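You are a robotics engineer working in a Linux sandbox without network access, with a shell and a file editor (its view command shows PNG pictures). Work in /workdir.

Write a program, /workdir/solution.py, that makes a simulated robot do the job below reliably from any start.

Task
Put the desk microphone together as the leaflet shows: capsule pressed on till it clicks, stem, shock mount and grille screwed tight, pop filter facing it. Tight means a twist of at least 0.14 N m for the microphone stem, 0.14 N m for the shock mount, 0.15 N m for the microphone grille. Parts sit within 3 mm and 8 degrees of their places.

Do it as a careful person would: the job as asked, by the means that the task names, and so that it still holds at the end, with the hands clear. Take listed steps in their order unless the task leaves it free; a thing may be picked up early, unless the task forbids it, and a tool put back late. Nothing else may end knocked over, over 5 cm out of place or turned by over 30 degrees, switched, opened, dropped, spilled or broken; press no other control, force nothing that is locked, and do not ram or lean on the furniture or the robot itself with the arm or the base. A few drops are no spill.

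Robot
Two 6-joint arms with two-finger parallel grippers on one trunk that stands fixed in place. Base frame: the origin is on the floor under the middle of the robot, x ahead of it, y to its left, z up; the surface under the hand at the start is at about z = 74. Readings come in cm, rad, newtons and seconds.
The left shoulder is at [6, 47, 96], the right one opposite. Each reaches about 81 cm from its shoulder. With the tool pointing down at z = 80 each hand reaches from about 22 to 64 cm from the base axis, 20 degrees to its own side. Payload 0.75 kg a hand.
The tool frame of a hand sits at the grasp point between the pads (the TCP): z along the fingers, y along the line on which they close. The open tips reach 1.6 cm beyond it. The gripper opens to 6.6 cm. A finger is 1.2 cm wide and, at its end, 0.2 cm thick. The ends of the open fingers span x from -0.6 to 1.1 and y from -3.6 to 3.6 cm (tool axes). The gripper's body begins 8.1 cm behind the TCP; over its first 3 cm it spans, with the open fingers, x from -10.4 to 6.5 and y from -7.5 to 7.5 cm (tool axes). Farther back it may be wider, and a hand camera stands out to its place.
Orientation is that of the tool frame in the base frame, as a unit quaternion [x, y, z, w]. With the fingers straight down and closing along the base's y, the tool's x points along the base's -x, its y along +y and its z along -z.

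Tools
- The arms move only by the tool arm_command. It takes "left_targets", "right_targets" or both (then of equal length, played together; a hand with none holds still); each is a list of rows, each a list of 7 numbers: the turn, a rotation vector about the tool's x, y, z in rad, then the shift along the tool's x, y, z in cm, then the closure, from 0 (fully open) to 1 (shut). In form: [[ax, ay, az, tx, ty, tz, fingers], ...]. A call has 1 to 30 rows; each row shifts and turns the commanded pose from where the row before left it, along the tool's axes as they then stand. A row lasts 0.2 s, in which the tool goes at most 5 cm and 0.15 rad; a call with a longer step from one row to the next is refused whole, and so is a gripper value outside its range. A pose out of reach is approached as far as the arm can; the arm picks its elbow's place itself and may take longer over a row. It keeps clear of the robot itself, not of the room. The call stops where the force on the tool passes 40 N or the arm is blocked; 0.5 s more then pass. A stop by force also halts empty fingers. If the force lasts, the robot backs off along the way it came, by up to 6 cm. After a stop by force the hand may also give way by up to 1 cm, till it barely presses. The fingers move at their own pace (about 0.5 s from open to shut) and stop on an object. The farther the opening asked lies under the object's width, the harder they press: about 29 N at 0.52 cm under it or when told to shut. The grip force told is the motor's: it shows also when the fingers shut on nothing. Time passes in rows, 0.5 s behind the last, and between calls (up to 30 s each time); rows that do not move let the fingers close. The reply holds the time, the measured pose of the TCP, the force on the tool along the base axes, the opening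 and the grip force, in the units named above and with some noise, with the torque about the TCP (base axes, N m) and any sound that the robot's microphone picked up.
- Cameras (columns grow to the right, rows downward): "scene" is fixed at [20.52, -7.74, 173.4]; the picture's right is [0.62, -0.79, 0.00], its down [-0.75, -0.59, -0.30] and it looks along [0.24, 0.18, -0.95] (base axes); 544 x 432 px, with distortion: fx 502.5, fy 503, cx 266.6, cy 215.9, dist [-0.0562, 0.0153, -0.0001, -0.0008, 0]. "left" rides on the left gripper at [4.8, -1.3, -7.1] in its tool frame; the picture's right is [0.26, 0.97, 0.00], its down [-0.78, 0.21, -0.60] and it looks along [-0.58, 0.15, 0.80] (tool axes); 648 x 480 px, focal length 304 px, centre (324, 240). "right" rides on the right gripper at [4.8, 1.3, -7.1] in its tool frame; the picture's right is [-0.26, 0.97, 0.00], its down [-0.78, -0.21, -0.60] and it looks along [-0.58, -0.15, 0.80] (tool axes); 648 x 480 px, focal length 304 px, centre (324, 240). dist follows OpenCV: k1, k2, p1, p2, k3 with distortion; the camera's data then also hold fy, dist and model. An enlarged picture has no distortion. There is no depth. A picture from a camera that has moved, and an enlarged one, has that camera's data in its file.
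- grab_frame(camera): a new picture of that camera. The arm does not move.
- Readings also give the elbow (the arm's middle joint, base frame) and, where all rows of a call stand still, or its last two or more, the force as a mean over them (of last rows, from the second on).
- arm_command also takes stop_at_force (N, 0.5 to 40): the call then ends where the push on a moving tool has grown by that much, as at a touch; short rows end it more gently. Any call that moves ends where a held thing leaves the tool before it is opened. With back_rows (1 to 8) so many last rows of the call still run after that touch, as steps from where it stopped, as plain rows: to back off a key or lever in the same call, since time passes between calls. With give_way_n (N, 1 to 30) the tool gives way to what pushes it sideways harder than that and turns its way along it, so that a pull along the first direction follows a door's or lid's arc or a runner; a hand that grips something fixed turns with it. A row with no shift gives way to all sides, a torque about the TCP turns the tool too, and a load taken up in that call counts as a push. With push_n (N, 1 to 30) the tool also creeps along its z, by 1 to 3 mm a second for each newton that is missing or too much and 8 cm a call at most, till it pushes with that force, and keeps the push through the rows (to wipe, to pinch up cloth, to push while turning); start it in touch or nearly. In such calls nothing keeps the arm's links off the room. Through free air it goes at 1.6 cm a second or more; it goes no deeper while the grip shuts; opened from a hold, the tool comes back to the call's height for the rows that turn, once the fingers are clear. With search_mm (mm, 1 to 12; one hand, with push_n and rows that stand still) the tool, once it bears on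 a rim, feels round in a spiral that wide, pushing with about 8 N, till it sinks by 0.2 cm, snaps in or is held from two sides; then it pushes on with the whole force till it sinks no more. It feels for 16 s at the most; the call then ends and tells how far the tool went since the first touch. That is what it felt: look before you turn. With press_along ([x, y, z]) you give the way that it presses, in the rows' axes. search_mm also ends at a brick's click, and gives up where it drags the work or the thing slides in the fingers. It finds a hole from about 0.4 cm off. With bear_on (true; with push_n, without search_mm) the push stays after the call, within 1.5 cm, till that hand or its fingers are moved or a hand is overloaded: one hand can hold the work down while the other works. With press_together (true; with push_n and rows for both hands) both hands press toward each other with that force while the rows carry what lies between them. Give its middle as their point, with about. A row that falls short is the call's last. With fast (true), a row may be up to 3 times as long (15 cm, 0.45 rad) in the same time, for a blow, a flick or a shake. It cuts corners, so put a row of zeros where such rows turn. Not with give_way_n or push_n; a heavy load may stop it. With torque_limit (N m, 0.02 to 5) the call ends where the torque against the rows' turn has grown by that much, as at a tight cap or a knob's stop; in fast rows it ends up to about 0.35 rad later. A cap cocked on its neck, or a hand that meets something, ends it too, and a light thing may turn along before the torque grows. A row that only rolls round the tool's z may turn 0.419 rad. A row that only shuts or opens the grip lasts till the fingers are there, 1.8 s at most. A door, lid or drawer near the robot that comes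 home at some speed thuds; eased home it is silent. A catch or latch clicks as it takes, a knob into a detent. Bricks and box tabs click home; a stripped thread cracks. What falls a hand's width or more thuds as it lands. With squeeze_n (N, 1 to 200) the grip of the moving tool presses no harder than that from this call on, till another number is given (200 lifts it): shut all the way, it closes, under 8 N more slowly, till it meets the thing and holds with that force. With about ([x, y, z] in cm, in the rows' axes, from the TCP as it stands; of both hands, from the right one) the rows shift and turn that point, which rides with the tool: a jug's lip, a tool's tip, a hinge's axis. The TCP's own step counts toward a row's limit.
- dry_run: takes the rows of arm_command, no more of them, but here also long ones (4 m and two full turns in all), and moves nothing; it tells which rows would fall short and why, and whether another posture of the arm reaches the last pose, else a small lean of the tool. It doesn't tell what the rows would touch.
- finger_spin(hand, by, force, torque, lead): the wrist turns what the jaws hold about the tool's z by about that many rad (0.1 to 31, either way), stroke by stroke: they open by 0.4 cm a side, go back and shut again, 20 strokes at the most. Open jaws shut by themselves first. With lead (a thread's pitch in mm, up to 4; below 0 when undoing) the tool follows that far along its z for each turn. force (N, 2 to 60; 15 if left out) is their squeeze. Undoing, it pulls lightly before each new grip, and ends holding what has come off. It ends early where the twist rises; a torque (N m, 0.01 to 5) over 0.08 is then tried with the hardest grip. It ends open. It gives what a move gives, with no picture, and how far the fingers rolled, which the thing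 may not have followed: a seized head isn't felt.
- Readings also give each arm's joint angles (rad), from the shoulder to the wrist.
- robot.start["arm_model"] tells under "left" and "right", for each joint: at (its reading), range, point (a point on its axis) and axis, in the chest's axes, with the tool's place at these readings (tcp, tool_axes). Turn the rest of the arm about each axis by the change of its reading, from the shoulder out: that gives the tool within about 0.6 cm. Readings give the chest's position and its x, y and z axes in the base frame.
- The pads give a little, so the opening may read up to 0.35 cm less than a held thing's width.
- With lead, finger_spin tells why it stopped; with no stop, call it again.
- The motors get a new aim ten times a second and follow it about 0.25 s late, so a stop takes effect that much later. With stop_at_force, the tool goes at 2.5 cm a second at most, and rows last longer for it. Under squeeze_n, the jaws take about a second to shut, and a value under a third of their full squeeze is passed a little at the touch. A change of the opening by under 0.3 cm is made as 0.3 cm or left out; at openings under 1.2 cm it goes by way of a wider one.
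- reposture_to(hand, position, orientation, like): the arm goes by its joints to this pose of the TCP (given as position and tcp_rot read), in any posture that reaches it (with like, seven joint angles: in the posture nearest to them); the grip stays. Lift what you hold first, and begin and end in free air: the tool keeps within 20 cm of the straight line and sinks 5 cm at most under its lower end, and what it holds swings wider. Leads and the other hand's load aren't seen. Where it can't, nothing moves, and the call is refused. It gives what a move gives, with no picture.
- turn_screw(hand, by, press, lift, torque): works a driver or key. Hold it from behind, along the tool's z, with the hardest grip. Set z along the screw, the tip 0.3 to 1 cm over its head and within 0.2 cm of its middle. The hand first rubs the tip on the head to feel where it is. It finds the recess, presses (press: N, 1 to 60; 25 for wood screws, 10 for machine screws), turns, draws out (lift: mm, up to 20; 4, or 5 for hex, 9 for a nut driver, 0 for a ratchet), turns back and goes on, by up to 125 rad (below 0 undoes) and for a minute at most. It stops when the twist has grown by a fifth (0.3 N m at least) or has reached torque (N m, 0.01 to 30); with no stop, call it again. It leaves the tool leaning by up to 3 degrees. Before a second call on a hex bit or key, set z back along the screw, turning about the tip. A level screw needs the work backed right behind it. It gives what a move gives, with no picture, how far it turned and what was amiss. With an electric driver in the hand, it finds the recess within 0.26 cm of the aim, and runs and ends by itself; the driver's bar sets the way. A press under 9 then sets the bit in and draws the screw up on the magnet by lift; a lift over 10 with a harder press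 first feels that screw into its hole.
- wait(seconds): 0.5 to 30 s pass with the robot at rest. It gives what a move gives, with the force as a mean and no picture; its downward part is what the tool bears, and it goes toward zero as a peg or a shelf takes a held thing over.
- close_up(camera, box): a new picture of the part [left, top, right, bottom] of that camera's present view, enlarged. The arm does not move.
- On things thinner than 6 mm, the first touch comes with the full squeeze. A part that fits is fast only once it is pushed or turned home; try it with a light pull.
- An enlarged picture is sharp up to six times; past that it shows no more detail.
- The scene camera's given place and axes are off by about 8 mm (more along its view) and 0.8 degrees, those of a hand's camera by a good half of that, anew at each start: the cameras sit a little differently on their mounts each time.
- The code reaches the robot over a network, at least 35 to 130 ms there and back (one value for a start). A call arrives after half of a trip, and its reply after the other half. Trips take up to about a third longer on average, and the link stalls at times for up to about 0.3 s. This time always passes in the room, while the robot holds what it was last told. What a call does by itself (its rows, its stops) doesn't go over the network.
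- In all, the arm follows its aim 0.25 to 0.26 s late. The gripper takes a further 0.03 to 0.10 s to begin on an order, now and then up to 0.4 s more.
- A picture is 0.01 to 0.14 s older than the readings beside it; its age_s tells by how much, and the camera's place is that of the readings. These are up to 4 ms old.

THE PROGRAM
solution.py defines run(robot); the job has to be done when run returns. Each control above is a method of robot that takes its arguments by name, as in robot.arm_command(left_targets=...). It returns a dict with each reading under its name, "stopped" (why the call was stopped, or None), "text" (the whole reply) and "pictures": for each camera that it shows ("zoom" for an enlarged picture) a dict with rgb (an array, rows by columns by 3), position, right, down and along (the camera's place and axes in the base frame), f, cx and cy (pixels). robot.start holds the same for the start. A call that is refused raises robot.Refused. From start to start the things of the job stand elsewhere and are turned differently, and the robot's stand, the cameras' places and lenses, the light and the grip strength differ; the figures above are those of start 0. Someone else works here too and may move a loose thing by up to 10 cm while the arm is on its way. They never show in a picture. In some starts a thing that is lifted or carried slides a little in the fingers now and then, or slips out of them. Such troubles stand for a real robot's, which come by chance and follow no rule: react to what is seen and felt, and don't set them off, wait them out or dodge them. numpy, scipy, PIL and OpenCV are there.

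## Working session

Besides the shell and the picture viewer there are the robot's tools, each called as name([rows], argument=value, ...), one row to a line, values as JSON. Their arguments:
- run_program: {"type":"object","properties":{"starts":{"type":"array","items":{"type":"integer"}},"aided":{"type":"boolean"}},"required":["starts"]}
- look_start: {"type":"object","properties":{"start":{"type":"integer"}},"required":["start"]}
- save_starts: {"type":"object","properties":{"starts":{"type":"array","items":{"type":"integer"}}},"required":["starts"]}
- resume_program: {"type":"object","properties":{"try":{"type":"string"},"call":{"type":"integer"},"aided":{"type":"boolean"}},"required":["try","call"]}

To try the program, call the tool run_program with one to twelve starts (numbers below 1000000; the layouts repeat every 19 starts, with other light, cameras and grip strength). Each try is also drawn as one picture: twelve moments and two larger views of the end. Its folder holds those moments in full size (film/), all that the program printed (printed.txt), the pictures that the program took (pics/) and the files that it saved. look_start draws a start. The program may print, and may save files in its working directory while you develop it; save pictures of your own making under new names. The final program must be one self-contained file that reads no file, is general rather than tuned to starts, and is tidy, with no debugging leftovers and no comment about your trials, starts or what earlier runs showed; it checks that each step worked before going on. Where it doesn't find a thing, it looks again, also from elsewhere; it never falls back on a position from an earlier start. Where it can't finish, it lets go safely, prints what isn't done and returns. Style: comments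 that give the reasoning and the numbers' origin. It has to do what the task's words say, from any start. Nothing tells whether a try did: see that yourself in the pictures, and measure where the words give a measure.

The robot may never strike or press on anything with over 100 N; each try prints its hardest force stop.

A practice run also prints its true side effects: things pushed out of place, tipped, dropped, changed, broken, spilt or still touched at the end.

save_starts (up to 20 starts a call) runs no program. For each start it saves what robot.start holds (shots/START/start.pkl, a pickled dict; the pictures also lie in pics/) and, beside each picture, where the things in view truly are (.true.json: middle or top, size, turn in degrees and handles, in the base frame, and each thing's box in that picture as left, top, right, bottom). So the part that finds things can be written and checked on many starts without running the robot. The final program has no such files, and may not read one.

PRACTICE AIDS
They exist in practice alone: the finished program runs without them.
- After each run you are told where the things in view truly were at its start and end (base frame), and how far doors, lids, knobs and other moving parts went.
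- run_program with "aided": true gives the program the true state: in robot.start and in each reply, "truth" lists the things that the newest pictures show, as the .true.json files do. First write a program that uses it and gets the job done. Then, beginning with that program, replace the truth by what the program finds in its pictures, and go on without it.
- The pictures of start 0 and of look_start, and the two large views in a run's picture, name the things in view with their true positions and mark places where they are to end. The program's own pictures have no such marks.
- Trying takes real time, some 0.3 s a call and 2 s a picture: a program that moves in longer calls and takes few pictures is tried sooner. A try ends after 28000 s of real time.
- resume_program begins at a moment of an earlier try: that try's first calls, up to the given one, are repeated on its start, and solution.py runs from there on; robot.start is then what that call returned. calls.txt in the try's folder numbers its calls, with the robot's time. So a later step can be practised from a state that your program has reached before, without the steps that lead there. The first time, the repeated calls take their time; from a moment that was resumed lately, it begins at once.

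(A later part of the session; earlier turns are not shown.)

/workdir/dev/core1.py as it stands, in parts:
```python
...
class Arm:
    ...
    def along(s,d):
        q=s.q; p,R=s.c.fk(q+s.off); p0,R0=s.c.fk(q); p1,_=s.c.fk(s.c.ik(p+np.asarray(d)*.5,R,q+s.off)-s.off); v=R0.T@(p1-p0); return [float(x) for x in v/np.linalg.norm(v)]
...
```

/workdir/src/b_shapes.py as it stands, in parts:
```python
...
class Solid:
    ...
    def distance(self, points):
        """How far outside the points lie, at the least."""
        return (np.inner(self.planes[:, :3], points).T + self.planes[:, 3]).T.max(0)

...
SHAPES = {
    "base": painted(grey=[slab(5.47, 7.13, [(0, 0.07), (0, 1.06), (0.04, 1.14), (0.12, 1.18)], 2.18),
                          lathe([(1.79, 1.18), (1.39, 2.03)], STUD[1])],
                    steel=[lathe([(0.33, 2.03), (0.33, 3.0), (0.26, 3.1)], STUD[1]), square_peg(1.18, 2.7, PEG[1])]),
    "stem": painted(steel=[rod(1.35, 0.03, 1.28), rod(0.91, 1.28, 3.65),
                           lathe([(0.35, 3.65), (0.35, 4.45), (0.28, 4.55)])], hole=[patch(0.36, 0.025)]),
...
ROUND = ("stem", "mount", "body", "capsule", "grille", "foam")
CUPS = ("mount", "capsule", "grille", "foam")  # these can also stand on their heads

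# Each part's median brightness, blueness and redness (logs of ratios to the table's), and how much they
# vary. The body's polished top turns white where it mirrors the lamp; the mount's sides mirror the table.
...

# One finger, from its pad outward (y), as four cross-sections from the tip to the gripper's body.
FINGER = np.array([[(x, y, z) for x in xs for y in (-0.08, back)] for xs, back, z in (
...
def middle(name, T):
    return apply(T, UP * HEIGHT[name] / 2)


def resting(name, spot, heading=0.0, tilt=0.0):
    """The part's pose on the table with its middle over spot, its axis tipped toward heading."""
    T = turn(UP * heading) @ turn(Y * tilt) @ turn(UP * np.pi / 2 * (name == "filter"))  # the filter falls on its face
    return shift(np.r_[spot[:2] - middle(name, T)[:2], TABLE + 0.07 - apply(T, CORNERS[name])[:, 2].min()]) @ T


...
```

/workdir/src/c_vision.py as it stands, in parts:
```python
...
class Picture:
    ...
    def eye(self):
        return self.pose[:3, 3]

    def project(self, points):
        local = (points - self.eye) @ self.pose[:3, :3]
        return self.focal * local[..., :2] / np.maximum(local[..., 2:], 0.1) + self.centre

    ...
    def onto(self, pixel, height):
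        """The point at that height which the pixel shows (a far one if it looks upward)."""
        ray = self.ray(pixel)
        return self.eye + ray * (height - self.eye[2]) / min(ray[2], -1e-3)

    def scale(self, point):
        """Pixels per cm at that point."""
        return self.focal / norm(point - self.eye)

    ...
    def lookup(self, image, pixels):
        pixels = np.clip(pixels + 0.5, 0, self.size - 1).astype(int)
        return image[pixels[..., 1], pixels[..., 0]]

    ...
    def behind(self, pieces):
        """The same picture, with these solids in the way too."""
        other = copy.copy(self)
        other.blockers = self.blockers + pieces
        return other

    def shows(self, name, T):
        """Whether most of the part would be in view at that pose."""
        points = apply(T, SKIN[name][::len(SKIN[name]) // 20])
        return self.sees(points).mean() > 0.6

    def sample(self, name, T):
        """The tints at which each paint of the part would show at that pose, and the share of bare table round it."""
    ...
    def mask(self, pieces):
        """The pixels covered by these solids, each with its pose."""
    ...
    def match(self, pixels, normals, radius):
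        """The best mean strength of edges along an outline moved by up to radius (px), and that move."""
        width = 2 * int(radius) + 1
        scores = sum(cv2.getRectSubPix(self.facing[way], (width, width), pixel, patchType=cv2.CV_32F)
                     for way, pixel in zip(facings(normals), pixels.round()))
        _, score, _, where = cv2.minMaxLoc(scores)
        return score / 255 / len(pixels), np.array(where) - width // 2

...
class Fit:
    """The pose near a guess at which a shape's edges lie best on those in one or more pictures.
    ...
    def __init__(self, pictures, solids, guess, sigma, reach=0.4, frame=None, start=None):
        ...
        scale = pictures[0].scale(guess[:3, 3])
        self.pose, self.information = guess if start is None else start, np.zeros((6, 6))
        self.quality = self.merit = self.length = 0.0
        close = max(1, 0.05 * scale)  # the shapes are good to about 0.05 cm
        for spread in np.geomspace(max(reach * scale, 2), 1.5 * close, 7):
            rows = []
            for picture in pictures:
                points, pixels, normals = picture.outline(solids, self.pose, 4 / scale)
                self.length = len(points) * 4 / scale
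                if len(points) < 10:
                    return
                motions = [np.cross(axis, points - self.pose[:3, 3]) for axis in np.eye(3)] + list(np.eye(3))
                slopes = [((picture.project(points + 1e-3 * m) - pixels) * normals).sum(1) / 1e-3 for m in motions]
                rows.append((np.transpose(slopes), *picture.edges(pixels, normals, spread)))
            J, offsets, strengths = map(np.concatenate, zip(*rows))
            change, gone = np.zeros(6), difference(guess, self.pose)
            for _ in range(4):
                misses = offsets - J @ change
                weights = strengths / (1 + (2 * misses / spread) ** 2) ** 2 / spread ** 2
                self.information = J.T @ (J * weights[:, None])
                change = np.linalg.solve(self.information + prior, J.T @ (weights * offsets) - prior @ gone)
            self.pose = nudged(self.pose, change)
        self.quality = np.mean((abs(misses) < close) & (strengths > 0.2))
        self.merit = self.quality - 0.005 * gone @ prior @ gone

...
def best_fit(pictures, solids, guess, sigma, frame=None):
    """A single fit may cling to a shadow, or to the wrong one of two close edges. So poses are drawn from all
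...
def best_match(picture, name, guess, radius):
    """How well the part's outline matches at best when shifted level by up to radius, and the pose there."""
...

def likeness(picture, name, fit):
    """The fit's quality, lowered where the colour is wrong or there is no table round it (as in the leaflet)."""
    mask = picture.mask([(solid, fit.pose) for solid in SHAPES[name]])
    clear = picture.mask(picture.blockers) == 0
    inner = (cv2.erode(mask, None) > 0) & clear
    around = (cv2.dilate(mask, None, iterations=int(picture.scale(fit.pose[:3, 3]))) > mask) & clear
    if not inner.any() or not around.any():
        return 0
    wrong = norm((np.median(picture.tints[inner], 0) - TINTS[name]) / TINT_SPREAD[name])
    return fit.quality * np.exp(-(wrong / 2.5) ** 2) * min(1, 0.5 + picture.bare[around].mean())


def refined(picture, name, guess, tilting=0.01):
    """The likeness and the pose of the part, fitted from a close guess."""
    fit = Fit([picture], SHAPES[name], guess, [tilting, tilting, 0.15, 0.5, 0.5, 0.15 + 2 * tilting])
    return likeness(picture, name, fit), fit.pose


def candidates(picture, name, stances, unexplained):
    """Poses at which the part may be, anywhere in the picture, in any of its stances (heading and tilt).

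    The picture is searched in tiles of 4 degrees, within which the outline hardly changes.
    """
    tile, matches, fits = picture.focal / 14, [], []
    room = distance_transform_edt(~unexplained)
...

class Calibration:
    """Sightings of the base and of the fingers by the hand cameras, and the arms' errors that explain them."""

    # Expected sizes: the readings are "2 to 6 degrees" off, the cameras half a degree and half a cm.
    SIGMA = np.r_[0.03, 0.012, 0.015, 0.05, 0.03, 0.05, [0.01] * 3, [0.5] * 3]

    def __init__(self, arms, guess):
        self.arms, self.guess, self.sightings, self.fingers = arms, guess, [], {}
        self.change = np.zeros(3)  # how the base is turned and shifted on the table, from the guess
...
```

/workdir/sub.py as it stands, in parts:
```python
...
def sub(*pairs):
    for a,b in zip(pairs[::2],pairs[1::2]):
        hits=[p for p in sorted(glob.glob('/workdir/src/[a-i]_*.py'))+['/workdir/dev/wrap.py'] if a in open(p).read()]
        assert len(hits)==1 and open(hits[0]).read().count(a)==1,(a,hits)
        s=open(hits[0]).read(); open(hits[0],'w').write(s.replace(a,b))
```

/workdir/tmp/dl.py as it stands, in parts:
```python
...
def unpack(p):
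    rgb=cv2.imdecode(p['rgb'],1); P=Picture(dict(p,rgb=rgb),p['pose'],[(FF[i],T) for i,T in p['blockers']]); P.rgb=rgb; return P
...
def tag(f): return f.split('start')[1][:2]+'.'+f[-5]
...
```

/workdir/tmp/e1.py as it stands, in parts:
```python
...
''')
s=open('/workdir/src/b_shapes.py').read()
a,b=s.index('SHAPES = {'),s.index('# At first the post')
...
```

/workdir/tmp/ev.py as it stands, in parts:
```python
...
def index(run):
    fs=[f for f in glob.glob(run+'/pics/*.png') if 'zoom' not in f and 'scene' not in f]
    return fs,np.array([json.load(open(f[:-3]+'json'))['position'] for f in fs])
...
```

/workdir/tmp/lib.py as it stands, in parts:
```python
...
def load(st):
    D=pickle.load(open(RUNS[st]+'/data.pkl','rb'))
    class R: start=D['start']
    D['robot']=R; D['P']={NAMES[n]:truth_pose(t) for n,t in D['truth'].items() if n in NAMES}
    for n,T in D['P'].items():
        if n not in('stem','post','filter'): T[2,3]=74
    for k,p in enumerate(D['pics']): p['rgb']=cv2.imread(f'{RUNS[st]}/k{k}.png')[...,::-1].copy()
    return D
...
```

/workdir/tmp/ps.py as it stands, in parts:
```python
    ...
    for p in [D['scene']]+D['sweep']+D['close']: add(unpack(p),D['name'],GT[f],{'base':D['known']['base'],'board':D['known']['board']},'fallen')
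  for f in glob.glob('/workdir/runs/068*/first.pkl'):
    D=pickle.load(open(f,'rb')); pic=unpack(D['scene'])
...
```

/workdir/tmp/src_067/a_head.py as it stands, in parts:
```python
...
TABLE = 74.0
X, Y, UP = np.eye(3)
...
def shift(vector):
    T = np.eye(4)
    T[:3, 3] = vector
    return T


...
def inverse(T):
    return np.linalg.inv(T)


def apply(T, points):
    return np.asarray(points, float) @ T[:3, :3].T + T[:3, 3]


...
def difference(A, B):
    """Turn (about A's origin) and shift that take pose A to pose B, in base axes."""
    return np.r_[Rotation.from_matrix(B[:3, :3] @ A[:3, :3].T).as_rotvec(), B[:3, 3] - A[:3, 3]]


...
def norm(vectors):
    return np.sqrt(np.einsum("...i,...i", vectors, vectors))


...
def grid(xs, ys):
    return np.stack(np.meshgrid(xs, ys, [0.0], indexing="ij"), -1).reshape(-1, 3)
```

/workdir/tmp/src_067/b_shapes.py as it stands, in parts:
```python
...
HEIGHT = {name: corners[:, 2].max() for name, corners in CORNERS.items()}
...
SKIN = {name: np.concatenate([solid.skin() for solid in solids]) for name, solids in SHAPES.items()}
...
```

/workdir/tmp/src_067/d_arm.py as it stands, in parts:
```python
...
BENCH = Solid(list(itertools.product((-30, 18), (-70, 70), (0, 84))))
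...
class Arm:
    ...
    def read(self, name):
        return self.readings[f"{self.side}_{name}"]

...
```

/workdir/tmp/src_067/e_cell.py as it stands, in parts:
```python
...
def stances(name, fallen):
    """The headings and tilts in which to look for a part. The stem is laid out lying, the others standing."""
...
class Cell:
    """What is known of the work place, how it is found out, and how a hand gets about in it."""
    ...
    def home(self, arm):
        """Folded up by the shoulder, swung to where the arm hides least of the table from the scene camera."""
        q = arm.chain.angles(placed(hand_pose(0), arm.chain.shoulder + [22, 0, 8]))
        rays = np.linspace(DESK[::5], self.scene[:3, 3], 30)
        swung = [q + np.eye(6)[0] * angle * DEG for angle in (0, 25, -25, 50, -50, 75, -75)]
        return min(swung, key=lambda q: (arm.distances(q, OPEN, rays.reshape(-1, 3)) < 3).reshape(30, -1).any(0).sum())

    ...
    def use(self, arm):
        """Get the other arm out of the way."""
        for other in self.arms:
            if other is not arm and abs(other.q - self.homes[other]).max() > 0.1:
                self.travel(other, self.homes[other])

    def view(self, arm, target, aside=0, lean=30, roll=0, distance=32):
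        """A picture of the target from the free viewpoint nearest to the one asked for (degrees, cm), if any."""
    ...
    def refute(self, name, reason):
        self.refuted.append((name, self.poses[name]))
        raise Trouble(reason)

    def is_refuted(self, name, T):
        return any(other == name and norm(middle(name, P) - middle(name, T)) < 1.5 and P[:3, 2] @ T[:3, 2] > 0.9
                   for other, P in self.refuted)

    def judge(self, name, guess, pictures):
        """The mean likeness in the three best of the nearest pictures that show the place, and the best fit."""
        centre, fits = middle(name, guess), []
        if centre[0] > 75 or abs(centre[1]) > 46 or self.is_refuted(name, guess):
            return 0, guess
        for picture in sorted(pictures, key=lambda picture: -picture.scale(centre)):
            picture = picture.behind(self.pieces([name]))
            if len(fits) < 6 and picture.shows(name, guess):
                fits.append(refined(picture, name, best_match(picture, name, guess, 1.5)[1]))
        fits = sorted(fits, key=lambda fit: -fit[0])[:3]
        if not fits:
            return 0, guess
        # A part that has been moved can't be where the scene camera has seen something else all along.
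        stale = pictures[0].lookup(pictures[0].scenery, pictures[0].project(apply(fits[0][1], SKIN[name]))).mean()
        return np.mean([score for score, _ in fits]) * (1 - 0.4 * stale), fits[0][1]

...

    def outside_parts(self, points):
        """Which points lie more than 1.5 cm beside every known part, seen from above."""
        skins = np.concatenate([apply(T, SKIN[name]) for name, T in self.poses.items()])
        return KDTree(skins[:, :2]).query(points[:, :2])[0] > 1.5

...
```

```bash
cd /workdir; export OMP_NUM_THREADS=1 OPENBLAS_NUM_THREADS=1; python3 - <<'E'
from sub import sub
s=open('src/b_shapes.py').read()
a,b=s.index("# Each part's median brightness"),s.index('# One finger, from')
s=s[:a]+'''# Each paint's brightness, blueness and redness (logs of ratios to the table's) in many pictures: mean and spread.
TINTS = {"black": ((-1.1, 0.12, -0.03), (0.45, 0.28, 0.1)), "blue": ((-0.55, 1.1, -0.42), (0.35, 0.35, 0.17)),
         "brass": ((-0.55, -0.8, 0.13), (0.45, 0.45, 0.1)), "champagne": ((-0.3, -0.14, 0.03), (0.35, 0.17, 0.06)),
         "grey": ((-0.66, 0.39, -0.13), (0.25, 0.12, 0.05)), "hole": ((-1.8, 0.0, 0.0), (0.7, 0.8, 0.25)),
         "steel": ((-0.3, 0.2, -0.07), (0.4, 0.16, 0.06)), "wood": ((-0.4, -0.28, 0.13), (0.25, 0.12, 0.05))}

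'''+s[b:]
open('src/b_shapes.py','w').write(s)
s=open('src/c_vision.py').read()
a,b=s.index('def likeness'),s.index('def refined')
s=s[:a]+'''def likeness(picture, name, fit):
    """The fit's quality, lowered where the colours are wrong or there is no table round it (as in the leaflet)."""
    tints, bare = picture.sample(name, fit.pose)
    right = total = 1e-9
    for paint, seen in tints.items():
        if seen:
            mean, spread = TINTS[paint]
            right += np.mean(norm(np.subtract(seen, mean) / spread) < 2.3) * len(seen) ** 0.5
            total += len(seen) ** 0.5
    return fit.quality * right / total * min(1, 0.5 + bare)


'''+s[b:]
open('src/c_vision.py','w').write(s)
E
cat > tmp/s2.py <<'E'
exec(open('/workdir/tmp/dl.py').read())
GT=pickle.load(open('/workdir/tmp/gt.pkl','rb')); OUT={}
for f in list(GT)[int(sys.argv[1])::2]:
    D=pickle.load(open(f,'rb')); n=D['name']; G=GT[f]; t0=time.time()
    K={m:T for m,T in D['known'].items()}
    for g in GT:
        if os.path.dirname(g)==os.path.dirname(f) and g<f: K[pickle.load(open(g,'rb'))['name']]=GT[g]
    pieces=[(s,T) for m,T in K.items() for s in SHAPES[m]]+[(BENCH,np.eye(4))]
    pics=[unpack(p).behind(pieces) for p in D['close']]; pics=[p for p in pics if p.shows(n,G)]
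    place=middle(n,G)+np.r_[np.random.default_rng(0).normal(0,.3,2),0]; H=[]
    lift=max([1.15*(SHAPES[m][0].distance(apply(inverse(K[m]),np.r_[place[:2],TABLE+.5]))<0) for m in('base','board')])
    for st in stances(n,True):
        T=shift(lift*UP)@resting(n,place,*st); rec=[]
        for p in pics:
            F=Fit([p],SHAPES[n],best_match(p,n,T,1.5)[1],[.05,.05,.15,.5,.5,.25]); t,b=p.sample(n,F.pose)
            rec.append((F.quality,{k:np.array(v) for k,v in t.items() if len(v)},b,F.length))
        ang=np.degrees(np.arccos(np.clip(T[:3,2]@G[:3,2],-1,1)))
        if n=='filter': ang=max(ang,np.degrees(np.arccos(min(1,abs(T[:3,1]@G[:3,1])))))
        H.append((st,ang,rec))
    OUT[tag(f),n]=H
pickle.dump(OUT,open(f'/workdir/tmp/s2_{sys.argv[1]}.pkl','wb'))
E
time (python3 tmp/s2.py 0 & python3 tmp/s2.py 1; wait); cat > tmp/s3.py <<'E'
exec(open('/workdir/tmp/dl.py').read())
O=pickle.load(open('tmp/s2_0.pkl','rb'))|pickle.load(open('tmp/s2_1.pkl','rb'))
def col(t,f):
    w=np.array([len(v)**.5 for v in t.values()]); return np.dot(w,[f((v-TINTS[k][0])/TINTS[k][1]) for k,v in t.items()])/(w.sum()+1e-9)
V={'q':lambda q,t:q,'frac':lambda q,t:q*col(t,lambda d:np.mean(norm(d)<2.3)),'soft':lambda q,t:q*col(t,lambda d:np.mean(1/(1+(norm(d)/2.6)**6))),'med':lambda q,t:q*col(t,lambda d:np.exp(-(norm(np.median(d,0))/2.5)**2))}
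for k in sorted(O,key=lambda k:k[::-1]):
    o=f'{k[0]} {k[1]:8s}'
    for v,f in V.items():
        S=[(np.mean([f(q,t) for q,t,b,l in rec]),ang) for st,ang,rec in O[k]]
        good=max([s for s,a in S if a<20],default=0); bad=max((s,a) for s,a in S if a>35)
        o+=f' | {good:.2f} {bad[0]:.2f} {bad[1]:3.0f}{"*" if good<bad[0]*1.12 else " "}'
    print(o)
E
python3 tmp/s3.py
```

```text
32.1 body     | 0.82 0.57 179  | 0.70 0.45 179  | 0.69 0.45 179  | 0.60 0.42 179 
34.0 body     | 0.80 0.35  89  | 0.64 0.24  91  | 0.65 0.25  91  | 0.59 0.25  91 
35.0 body     | 0.80 0.28  90  | 0.77 0.24  90  | 0.75 0.24  90  | 0.62 0.22  90 
36.3 body     | 0.70 0.41 174  | 0.60 0.25  42  | 0.60 0.27 174  | 0.60 0.25 174 
37.5 body     | 0.87 0.42 178  | 0.67 0.27 178  | 0.69 0.29 178  | 0.72 0.29 178 
34.2 capsule  | 0.76 0.76 179* | 0.65 0.55 179  | 0.67 0.59 179  | 0.64 0.64 179*
35.4 capsule  | 0.82 0.66 175  | 0.67 0.44  89  | 0.68 0.45  91  | 0.66 0.44  89 
36.7 capsule  | 0.75 0.73 179* | 0.52 0.49 179* | 0.58 0.55 179* | 0.64 0.62 179*
37.3 capsule  | 0.80 0.68 174  | 0.55 0.42  90  | 0.60 0.44 174  | 0.64 0.51 174 
32.6 filter   | 0.45 0.44  86* | 0.40 0.36  39* | 0.39 0.37  51* | 0.30 0.26  86 
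34.7 filter   | 0.64 0.62  64* | 0.29 0.26  88  | 0.39 0.36  64* | 0.24 0.23  64*
35.7 filter   | 0.75 0.60  40  | 0.74 0.58  40  | 0.66 0.51  40  | 0.44 0.34  40 
36.1 filter   | 0.84 0.75  55* | 0.83 0.74  55  | 0.75 0.67  55  | 0.49 0.44  55 
37.2 filter   | 0.88 0.77  35  | 0.88 0.73  35  | 0.81 0.69  35  | 0.56 0.47  35 
32.0 foam     | 0.85 0.44  94  | 0.76 0.37  94  | 0.76 0.37  94  | 0.81 0.42  94 
34.3 foam     | 0.92 0.47  99  | 0.73 0.35 177  | 0.75 0.36 177  | 0.84 0.41  39 
35.2 foam     | 0.83 0.48  85  | 0.67 0.39  85  | 0.69 0.40  85  | 0.79 0.46  85 
36.0 foam     | 0.59 0.57 179* | 0.38 0.37 179* | 0.42 0.40 179* | 0.43 0.39 179*
37.4 foam     | 0.75 0.61 169  | 0.62 0.45 169  | 0.63 0.47 169  | 0.68 0.57 169 
32.7 grille   | 0.90 0.55 176  | 0.81 0.47 176  | 0.80 0.46 176  | 0.78 0.48 176 
34.1 grille   | 0.78 0.62 176  | 0.66 0.49 176  | 0.65 0.48 176  | 0.53 0.41 176 
35.1 grille   | 0.91 0.54 174  | 0.78 0.46 174  | 0.78 0.45 174  | 0.73 0.46  66 
36.4 grille   | 0.79 0.56 179  | 0.73 0.44 179  | 0.71 0.44 179  | 0.66 0.48 167 
37.0 grille   | 0.83 0.48  91  | 0.73 0.43  91  | 0.73 0.42  91  | 0.74 0.42  91 
32.4 mount    | 0.77 0.45  54  | 0.59 0.31  54  | 0.59 0.33  54  | 0.58 0.38  54 
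34.6 mount    | 0.72 0.48  37  | 0.56 0.35  37  | 0.56 0.36  37  | 0.56 0.43  37 
35.3 mount    | 0.75 0.47  55  | 0.57 0.33  55  | 0.57 0.34  55  | 0.52 0.39  55 
36.6 mount    | 0.81 0.49  54  | 0.59 0.36  54  | 0.59 0.37  54  | 0.56 0.41  54 
37.7 mount    | 0.75 0.45 179  | 0.64 0.40 179  | 0.64 0.40 179  | 0.57 0.33 179 
32.5 post     | 0.87 0.48 179  | 0.67 0.27 179  | 0.69 0.30 179  | 0.62 0.28 179 
34.5 post     | 0.39 0.44  97* | 0.30 0.33 172* | 0.31 0.34 172* | 0.30 0.33 172*
35.6 post     | nan nan  90  | nan nan  90  | nan nan  90  | nan nan  90 
36.2 post     | 0.63 0.41 174  | 0.58 0.29 174  | 0.57 0.31 174  | 0.60 0.30 174 
37.6 post     | 0.51 0.39 165  | 0.40 0.29 165  | 0.42 0.31 165  | 0.39 0.28 165 
32.2 stem     | 0.68 0.57 155  | 0.51 0.43 155  | 0.54 0.45 155  | 0.61 0.52 155 
34.4 stem     | 0.83 0.41 142  | 0.81 0.37 142  | 0.78 0.36 142  | 0.68 0.32 142 
35.5 stem     | 0.80 0.46  80  | 0.76 0.41  80  | 0.74 0.39  74  | 0.63 0.38  51 
36.5 stem     | 0.77 0.40  90  | 0.69 0.38  90  | 0.67 0.37  90  | 0.60 0.33  97 
37.1 stem     | 0.78 0.40 155  | 0.76 0.38 155  | 0.72 0.36 155  | 0.60 0.30 155 
real	0m45.499s
user	1m28.349s
sys	0m0.295s
numpy/_core/fromnumeric.py:3860: RuntimeWarning: Mean of empty slice.
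  return _methods._mean(a, axis=axis, dtype=dtype,
numpy/_core/_methods.py:144: RuntimeWarning: invalid value encountered in scalar divide
  ret = ret.dtype.type(ret / rcount)
```

```bash
cd /workdir; export OMP_NUM_THREADS=1 OPENBLAS_NUM_THREADS=1; cat > tmp/s3.py <<'E'
exec(open('/workdir/tmp/dl.py').read())
O=pickle.load(open('tmp/s2_0.pkl','rb'))|pickle.load(open('tmp/s2_1.pkl','rb'))
def col(t,f=lambda d:np.mean(norm(d)<2.3)):
    w=np.array([len(v)**.5 for v in t.values()]); return np.dot(w,[f((v-TINTS[k][0])/TINTS[k][1]) for k,v in t.items()])/(w.sum()+1e-9)
V={'frac':lambda q,t,l:q*col(t),'p3':lambda q,t,l:q*col(t)*l**.3,'p5':lambda q,t,l:q*col(t)*l**.5,'ev':lambda q,t,l:(q-.3)*col(t)*l}
for k in sorted(O,key=lambda k:k[::-1]):
    o=f'{k[0]} {k[1]:8s}'; show=False
    for v,f in V.items():
        S=[(np.mean([f(q,t,l) for q,t,b,l in rec] or 0),ang) for st,ang,rec in O[k]]
        good=max([s for s,a in S if a<20],default=0); bad=max((s,a) for s,a in S if a>35)
        o+=f' | {good/(bad[0]+1e-9):.2f} {bad[1]:3.0f}'; show|=good<1.35*bad[0]
    if show: print(o)
GT=pickle.load(open('/workdir/tmp/gt.pkl','rb')); f=next(f for f in GT if tag(f)=='35.6'); D=pickle.load(open(f,'rb'))
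for p in D['close']:
    p=unpack(p); print(p.eye,p.shows('post',GT[f]),[m for m,T in D['known'].items() if not p.behind([(s,T) for s in SHAPES[m]]).shows('post',GT[f])])
E
python3 tmp/s3.py
```

```text
34.2 capsule  | 1.18 179 | 1.28 179 | 1.34 179 | 1.53 179
36.7 capsule  | 1.06 179 | 1.08 179 | 1.09 179 | 1.15 179
37.3 capsule  | 1.32  90 | 1.31  90 | 1.30  90 | 1.48 174
32.6 filter   | 1.12  39 | 1.09  86 | 1.07  86 | 1.14  86
34.7 filter   | 1.14  88 | 1.12  64 | 1.12  64 | 1.16  64
35.7 filter   | 1.28  40 | 1.30  40 | 1.32  40 | 1.63  40
36.1 filter   | 1.12  55 | 1.13  55 | 1.14  55 | 1.23  55
37.2 filter   | 1.21  35 | 1.21  35 | 1.21  35 | 1.31  35
36.0 foam     | 1.04 179 | 1.25 179 | 1.41 179 | 1.99 179
34.1 grille   | 1.34 176 | 1.41 176 | 1.47 176 | 1.93 176
34.5 post     | 0.92 172 | 0.98 172 | 1.03 172 | 0.74  97
37.6 post     | 1.40 165 | 1.37 102 | 1.34 102 | 2.92 102
32.2 stem     | 1.19 155 | 1.18 155 | 1.18 155 | 1.40 155
[26.   -9.52 92.54] True ['foam']
[38.81 -7.93 99.96] True ['foam']
[ 39.25 -20.66  92.13] True ['foam']
```

```bash
cd /workdir; export OMP_NUM_THREADS=1 OPENBLAS_NUM_THREADS=1; python3 - <<'E'
from sub import sub
s=open('src/c_vision.py').read()
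a,b=s.index('def refined'),s.index('class Calibration')
s=s[:a]+'''def refined(picture, name, guess, tilting=0.01):
    """The likeness and the fit of the part, from a close guess."""
    fit = Fit([picture], SHAPES[name], guess, [tilting, tilting, 0.15, 0.5, 0.5, 0.15 + 2 * tilting])
    return likeness(picture, name, fit), fit


def evidence(picture, name, fit):
    """Of two stances with like outlines, the true one explains more edges; chance gives a likeness of 0.2."""
    return (likeness(picture, name, fit) - 0.2) * fit.length


'''+s[b:]
open('src/c_vision.py','w').write(s)
s=open('src/e_cell.py').read()
a,b=s.index('    def judge'),s.index('    def outside_parts')
s=s[:a]+'''    def lifted(self, name, T):
        """A pose on the table, raised onto the base's plate or the board if the part's middle is over one."""
        point = middle(name, T) * [1, 1, 0] + UP * (TABLE + 0.5)
        over = any(solid in PLATES and solid.distance(apply(inverse(P), point)) < 0 for solid, P in self.pieces([name]))
        return shift(1.15 * UP * over) @ T

    def candidates(self, name, picture, stances):
        """Poses at which the part may be, anywhere in the picture, in any of these stances.

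        The picture is searched in tiles of 4 degrees, within which the outline hardly changes.
        """
        known = picture.mask([piece for piece in self.pieces() if piece[0] not in PLATES] + picture.blockers)
        room = distance_transform_edt(picture.bare | picture.scenery | (cv2.dilate(known, None, iterations=4) > 0))
        tile, matches, poses = picture.focal / 14, [], []
        for pixel in grid(*(np.arange(tile / 2, size, tile) for size in picture.size))[:, :2]:
            spot = picture.onto(pixel, TABLE + HEIGHT[name] / 3)
            if picture.lookup(room, pixel) < 0.7 * tile and 16 < spot[0] < 78 and abs(spot[1]) < 46:
                matches += [best_match(picture, name, resting(name, spot, *stance), 0.7 * tile / picture.scale(spot))
                            for stance in stances]
        for _, T in sorted(matches, key=lambda match: -match[0]):
            if len(poses) < 30 and all(norm(difference(T, other) * [3, 3, 3, 1, 1, 1]) > 1.5 for other in poses):
                poses.append(T)
        picture = picture.behind(self.pieces())
        found = [refined(picture, name, best_match(picture, name, self.lifted(name, T), 1)[1]) for T in poses]
        return [fit.pose for _, fit in sorted(found, key=lambda one: -one[0])[:5]]

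    def judge(self, name, guess, pictures):
        """The mean likeness in the three best of the nearest pictures that show the place, and the best pose."""
        centre, found = middle(name, guess), []
        if centre[0] > 75 or abs(centre[1]) > 46 or self.is_refuted(name, guess):
            return 0, guess
        for picture in sorted(pictures, key=lambda picture: -picture.scale(centre)):
            picture = picture.behind(self.pieces([name]))
            if len(found) < 6 and picture.shows(name, guess):
                found.append(refined(picture, name, best_match(picture, name, guess, 1.5)[1]))
        found = sorted(found, key=lambda one: -one[0])[:3]
        if not found:
            return 0, guess
        # A part that has been moved can't be where the scene camera has seen something else all along.
        scene, pose = pictures[0], found[0][1].pose
        stale = scene.lookup(scene.scenery, scene.project(apply(pose, SKIN[name]))).mean()
        return np.mean([score for score, _ in found]) * (1 - 0.4 * stale), pose

    def identify(self, names, pictures, fallen=False):
        """Search one picture after the other for these parts; all pictures judge what is found."""
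        for picture in pictures:
            found = [(*self.judge(name, T, pictures), name) for name in names if name not in self.poses
                     for T in self.candidates(name, picture, stances(name, fallen))]
            for score, T, name in sorted(found, key=lambda one: -one[0]):
                apart = all(solid in PLATES or solid.distance(apply(inverse(P), middle(name, T))) > 0.3
                            for solid, P in self.pieces())
                if score > (0.25 if fallen else 0.38) and apart and name not in self.poses:
                    self.poses[name] = T

    def examine(self, name):
        """Find from three sides how a part lies, which may be any way, or leaning on something."""
        guess = self.poses[name]
        place = middle(name, guess)
        arm = min(self.arms, key=lambda arm: abs(norm((place - arm.chain.shoulder)[:2]) - 55))
        self.use(arm)
        pictures = [picture.behind(self.pieces([name])) for aside, lean in ((-25, 50), (0, 15), (25, 50))
                    for picture in self.view(arm, place, aside, lean, distance=26)]
        pictures = [picture for picture in pictures if picture.shows(name, guess)]
        if not pictures:
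            return

        def promise(T):
            return sum(evidence(picture, name, refined(picture, name, best_match(picture, name, T, 1.5)[1], 0.05)[1])
                       for picture in pictures)

        guesses = sorted((self.lifted(name, resting(name, place, *stance)) for stance in stances(name, True)), key=promise)
        fits = [best_fit(pictures, SHAPES[name], T, [0.1, 0.1, 0.15, 0.5, 0.5, 0.4], shift(middle(name, T)))
                for T in [guess] + guesses[-4:]]
        pose = max(fits, key=lambda fit: sum(evidence(picture, name, fit) for picture in pictures)).pose
        self.score = np.mean([refined(picture, name, pose)[0] for picture in pictures])
        if self.score < 0.35:
            self.refute(name, f"what was taken for the {name} is something else")
        self.poses[name] = pose

'''+s[b:]
open('src/e_cell.py','w').write(s)
sub('''                self.length = len(points) * 4 / scale
                if len(points) < 10:
                    return
''','''                if len(points) < 10:
                    self.length = 0.0
                    return
''','''            change, gone = np.zeros(6), difference(guess, self.pose)
''','''            change, gone, self.length = np.zeros(6), difference(guess, self.pose), len(J) * 4 / scale
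''','''CUPS = (''','''PLATES = SHAPES["base"][0], SHAPES["board"][0]  # a part may come to lie on these
CUPS = (''')
E
cat > tmp/s4.py <<'E'
exec(open('/workdir/tmp/dl.py').read())
GT=pickle.load(open('/workdir/tmp/gt.pkl','rb'))
class U(pickle.Unpickler):
    def persistent_load(s, n): return globals()[n]
def state(d): return U(open(sorted(glob.glob(f'{d}/state_*.pkl'))[0],'rb')).load()
def cmp(n,T,G):
    a=np.degrees(np.arccos(np.clip(T[:3,2]@G[:3,2],-1,1)))
    return f'{norm(middle(n,T)-middle(n,G)):.1f}cm {a:.0f}deg'
sel=sys.argv[2:]
for f in [f for f in GT if not sel or tag(f) in sel][int(sys.argv[1])::2]:
    D=pickle.load(open(f,'rb')); n=D['name']; G=GT[f]; t0=time.time(); run=os.path.dirname(f)
    c=Cell.__new__(Cell); c.refuted=[]; c.poses=dict(D['known'])
    for g in GT:
        if os.path.dirname(g)==run and g<f:
            E=pickle.load(open(g,'rb')); m=E['name']
            if m in D['truth']: c.poses[m]=shift(np.subtract(D['truth'][m]['centre'],E['truth'][m]['centre']))@GT[g]
    F=pickle.load(open(run+'/first.pkl','rb')); earlier=unpack(F['scene']); parts=earlier.mask([(s,T) for m,T in F['poses'].items() for s in SHAPES[m]])
    scene=unpack(D['scene']); changed=abs(cv2.blur(scene.tints-earlier.tints,(5,5))/[.25,.1,.06]).max(-1)>1
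    scene.scenery=cv2.dilate(changed|parts,None,iterations=3)==0
    pics=[scene]+[unpack(p) for p in D['sweep']]; J=c.judge; seen=[]
    def jj(n,T,p):
        r=J(n,T,p); seen.append((r[0],norm(middle(n,r[1])-middle(n,G)))); return r
    c.judge=jj; c.identify([n],pics[:1] if 0 else pics,fallen=True); del c.judge
    o=f"{tag(f)} {n:8s} {D['truth'][n]['tilt']:3.0f} n{len(seen)//5} good {max([s for s,d in seen if d<3],default=0):.2f} bad {max([s for s,d in seen if d>=3],default=0):.2f} {time.time()-t0:.0f}s"
    if n in c.poses:
        o+=' '+cmp(n,c.poses[n],G)
        if norm(middle(n,c.poses[n])-middle(n,G))<4:
            it=iter(D['close']+[None]*3); c.arms=[type('A',(),{'chain':type('C',(),{'shoulder':UP})})]; c.use=lambda a:0
            c.view=lambda *a,**k:[unpack(p).behind([(BENCH,np.eye(4))]) for p in [next(it)] if p]; c.score=0
            try: c.examine(n); o+=f' -> {cmp(n,c.poses[n],G)}'
            except Trouble: o+=' REFUTED'
            o+=f' score {c.score:.2f} {time.time()-t0:.0f}s'
    print(o,flush=True)
E
(python3 tmp/s4.py 0 > tmp/o0.txt 2>&1 & python3 tmp/s4.py 1 > tmp/o1.txt 2>&1; wait); sort -k2,2 -k1,1 tmp/o0.txt tmp/o1.txt
```

```text
32.1 body      90 n1 good 0.58 bad 0.34 3s 0.5cm 1deg -> 0.0cm 0deg score 0.73 12s
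34.0 body       0 n1 good 0.58 bad 0.31 3s 0.5cm 2deg -> 0.0cm 0deg score 0.67 13s
35.0 body       0 n1 good 0.81 bad 0.19 3s 0.2cm 0deg -> 0.1cm 0deg score 0.74 12s
36.3 body      90 n1 good 0.64 bad 0.13 4s 0.3cm 1deg -> 0.0cm 0deg score 0.66 14s
37.5 body      90 n1 good 0.71 bad 0.14 3s 0.3cm 1deg -> 0.0cm 0deg score 0.66 13s
34.2 capsule    0 n1 good 0.70 bad 0.38 2s 0.4cm 1deg -> 0.1cm 2deg score 0.67 9s
35.4 capsule   90 n1 good 0.51 bad 0.00 2s 0.2cm 4deg -> 0.1cm 4deg score 0.68 9s
36.7 capsule   90 n1 good 0.53 bad 0.21 3s 0.4cm 179deg -> 0.0cm 0deg score 0.58 10s
37.3 capsule   90 n1 good 0.48 bad 0.00 2s 0.2cm 2deg -> 0.0cm 0deg score 0.52 9s
32.6 filter   102 n1 good 0.56 bad 0.00 4s 0.7cm 17deg -> 0.0cm 0deg score 0.67 16s
34.7 filter    90 n1 good 0.56 bad 0.00 4s 0.3cm 3deg REFUTED score 0.34 16s
35.7 filter    94 n1 good 0.93 bad 0.00 4s 0.3cm 1deg -> 0.0cm 0deg score 0.75 17s
36.1 filter    94 n1 good 0.85 bad 0.00 5s 0.4cm 1deg -> 0.0cm 0deg score 0.84 18s
37.2 filter    94 n1 good 0.68 bad 0.00 4s 0.5cm 1deg -> 0.0cm 0deg score 0.88 12s
32.0 foam      90 n1 good 0.84 bad 0.00 3s 0.5cm 0deg -> 0.0cm 2deg score 0.81 10s
34.3 foam      90 n1 good 0.66 bad 0.00 2s 0.3cm 2deg -> 0.1cm 1deg score 0.72 7s
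35.2 foam      90 n1 good 0.75 bad 0.00 2s 0.3cm 3deg -> 0.0cm 2deg score 0.73 10s
36.0 foam     180 n1 good 0.53 bad 0.00 3s 0.3cm 179deg -> 1.0cm 179deg score 0.57 11s
37.4 foam      90 n1 good 0.58 bad 0.00 2s 0.1cm 2deg -> 0.0cm 1deg score 0.65 11s
32.7 grille    90 n1 good 0.69 bad 0.27 2s 0.3cm 1deg -> 0.0cm 1deg score 0.83 9s
34.1 grille    90 n1 good 0.77 bad 0.00 2s 0.2cm 3deg -> 0.0cm 1deg score 0.68 9s
35.1 grille    90 n1 good 0.72 bad 0.00 3s 0.2cm 1deg -> 0.0cm 1deg score 0.75 8s
36.4 grille    90 n1 good 0.67 bad 0.00 3s 0.3cm 1deg -> 0.0cm 0deg score 0.62 10s
37.0 grille     0 n1 good 0.71 bad 0.00 2s 0.3cm 1deg -> 0.0cm 0deg score 0.73 10s
32.4 mount      0 n1 good 0.62 bad 0.00 5s 0.3cm 1deg -> 0.1cm 2deg score 0.58 16s
34.6 mount     54 n1 good 0.53 bad 0.23 5s 0.5cm 2deg -> 0.2cm 4deg score 0.57 16s
35.3 mount      0 n1 good 0.60 bad 0.25 5s 0.1cm 1deg -> 0.1cm 1deg score 0.57 18s
36.6 mount      0 n1 good 0.64 bad 0.00 6s 0.2cm 0deg -> 0.0cm 0deg score 0.57 19s
37.7 mount    180 n1 good 0.74 bad 0.24 4s 0.1cm 1deg -> 0.1cm 0deg score 0.64 18s
32.5 post      91 n1 good 0.66 bad 0.28 3s 0.3cm 1deg -> 0.0cm 0deg score 0.60 13s
34.5 post      97 n6 good 0.48 bad 0.21 50s 0.9cm 7deg -> 0.4cm 2deg score 0.46 61s
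35.6 post      91 n1 good 0.80 bad 0.20 4s 0.3cm 0deg -> 0.0cm 0deg score 0.87 15s
36.2 post      91 n1 good 0.64 bad 0.35 4s 0.3cm 2deg -> 0.0cm 0deg score 0.70 15s
37.6 post     101 n1 good 0.43 bad 0.24 3s 0.5cm 12deg -> 0.0cm 0deg score 0.65 15s
32.2 stem      97 n1 good 0.48 bad 0.00 2s 0.3cm 13deg -> 0.0cm 5deg score 0.48 7s
34.4 stem      97 n1 good 0.72 bad 0.00 2s 0.4cm 3deg -> 0.0cm 1deg score 0.84 9s
35.5 stem      97 n1 good 0.74 bad 0.20 2s 0.3cm 3deg -> 0.1cm 1deg score 0.80 10s
36.5 stem      97 n1 good 0.65 bad 0.17 3s 0.4cm 3deg -> 0.0cm 1deg score 0.75 8s
37.1 stem      97 n1 good 0.70 bad 0.17 2s 0.5cm 3deg -> 0.0cm 0deg score 0.79 10s
```

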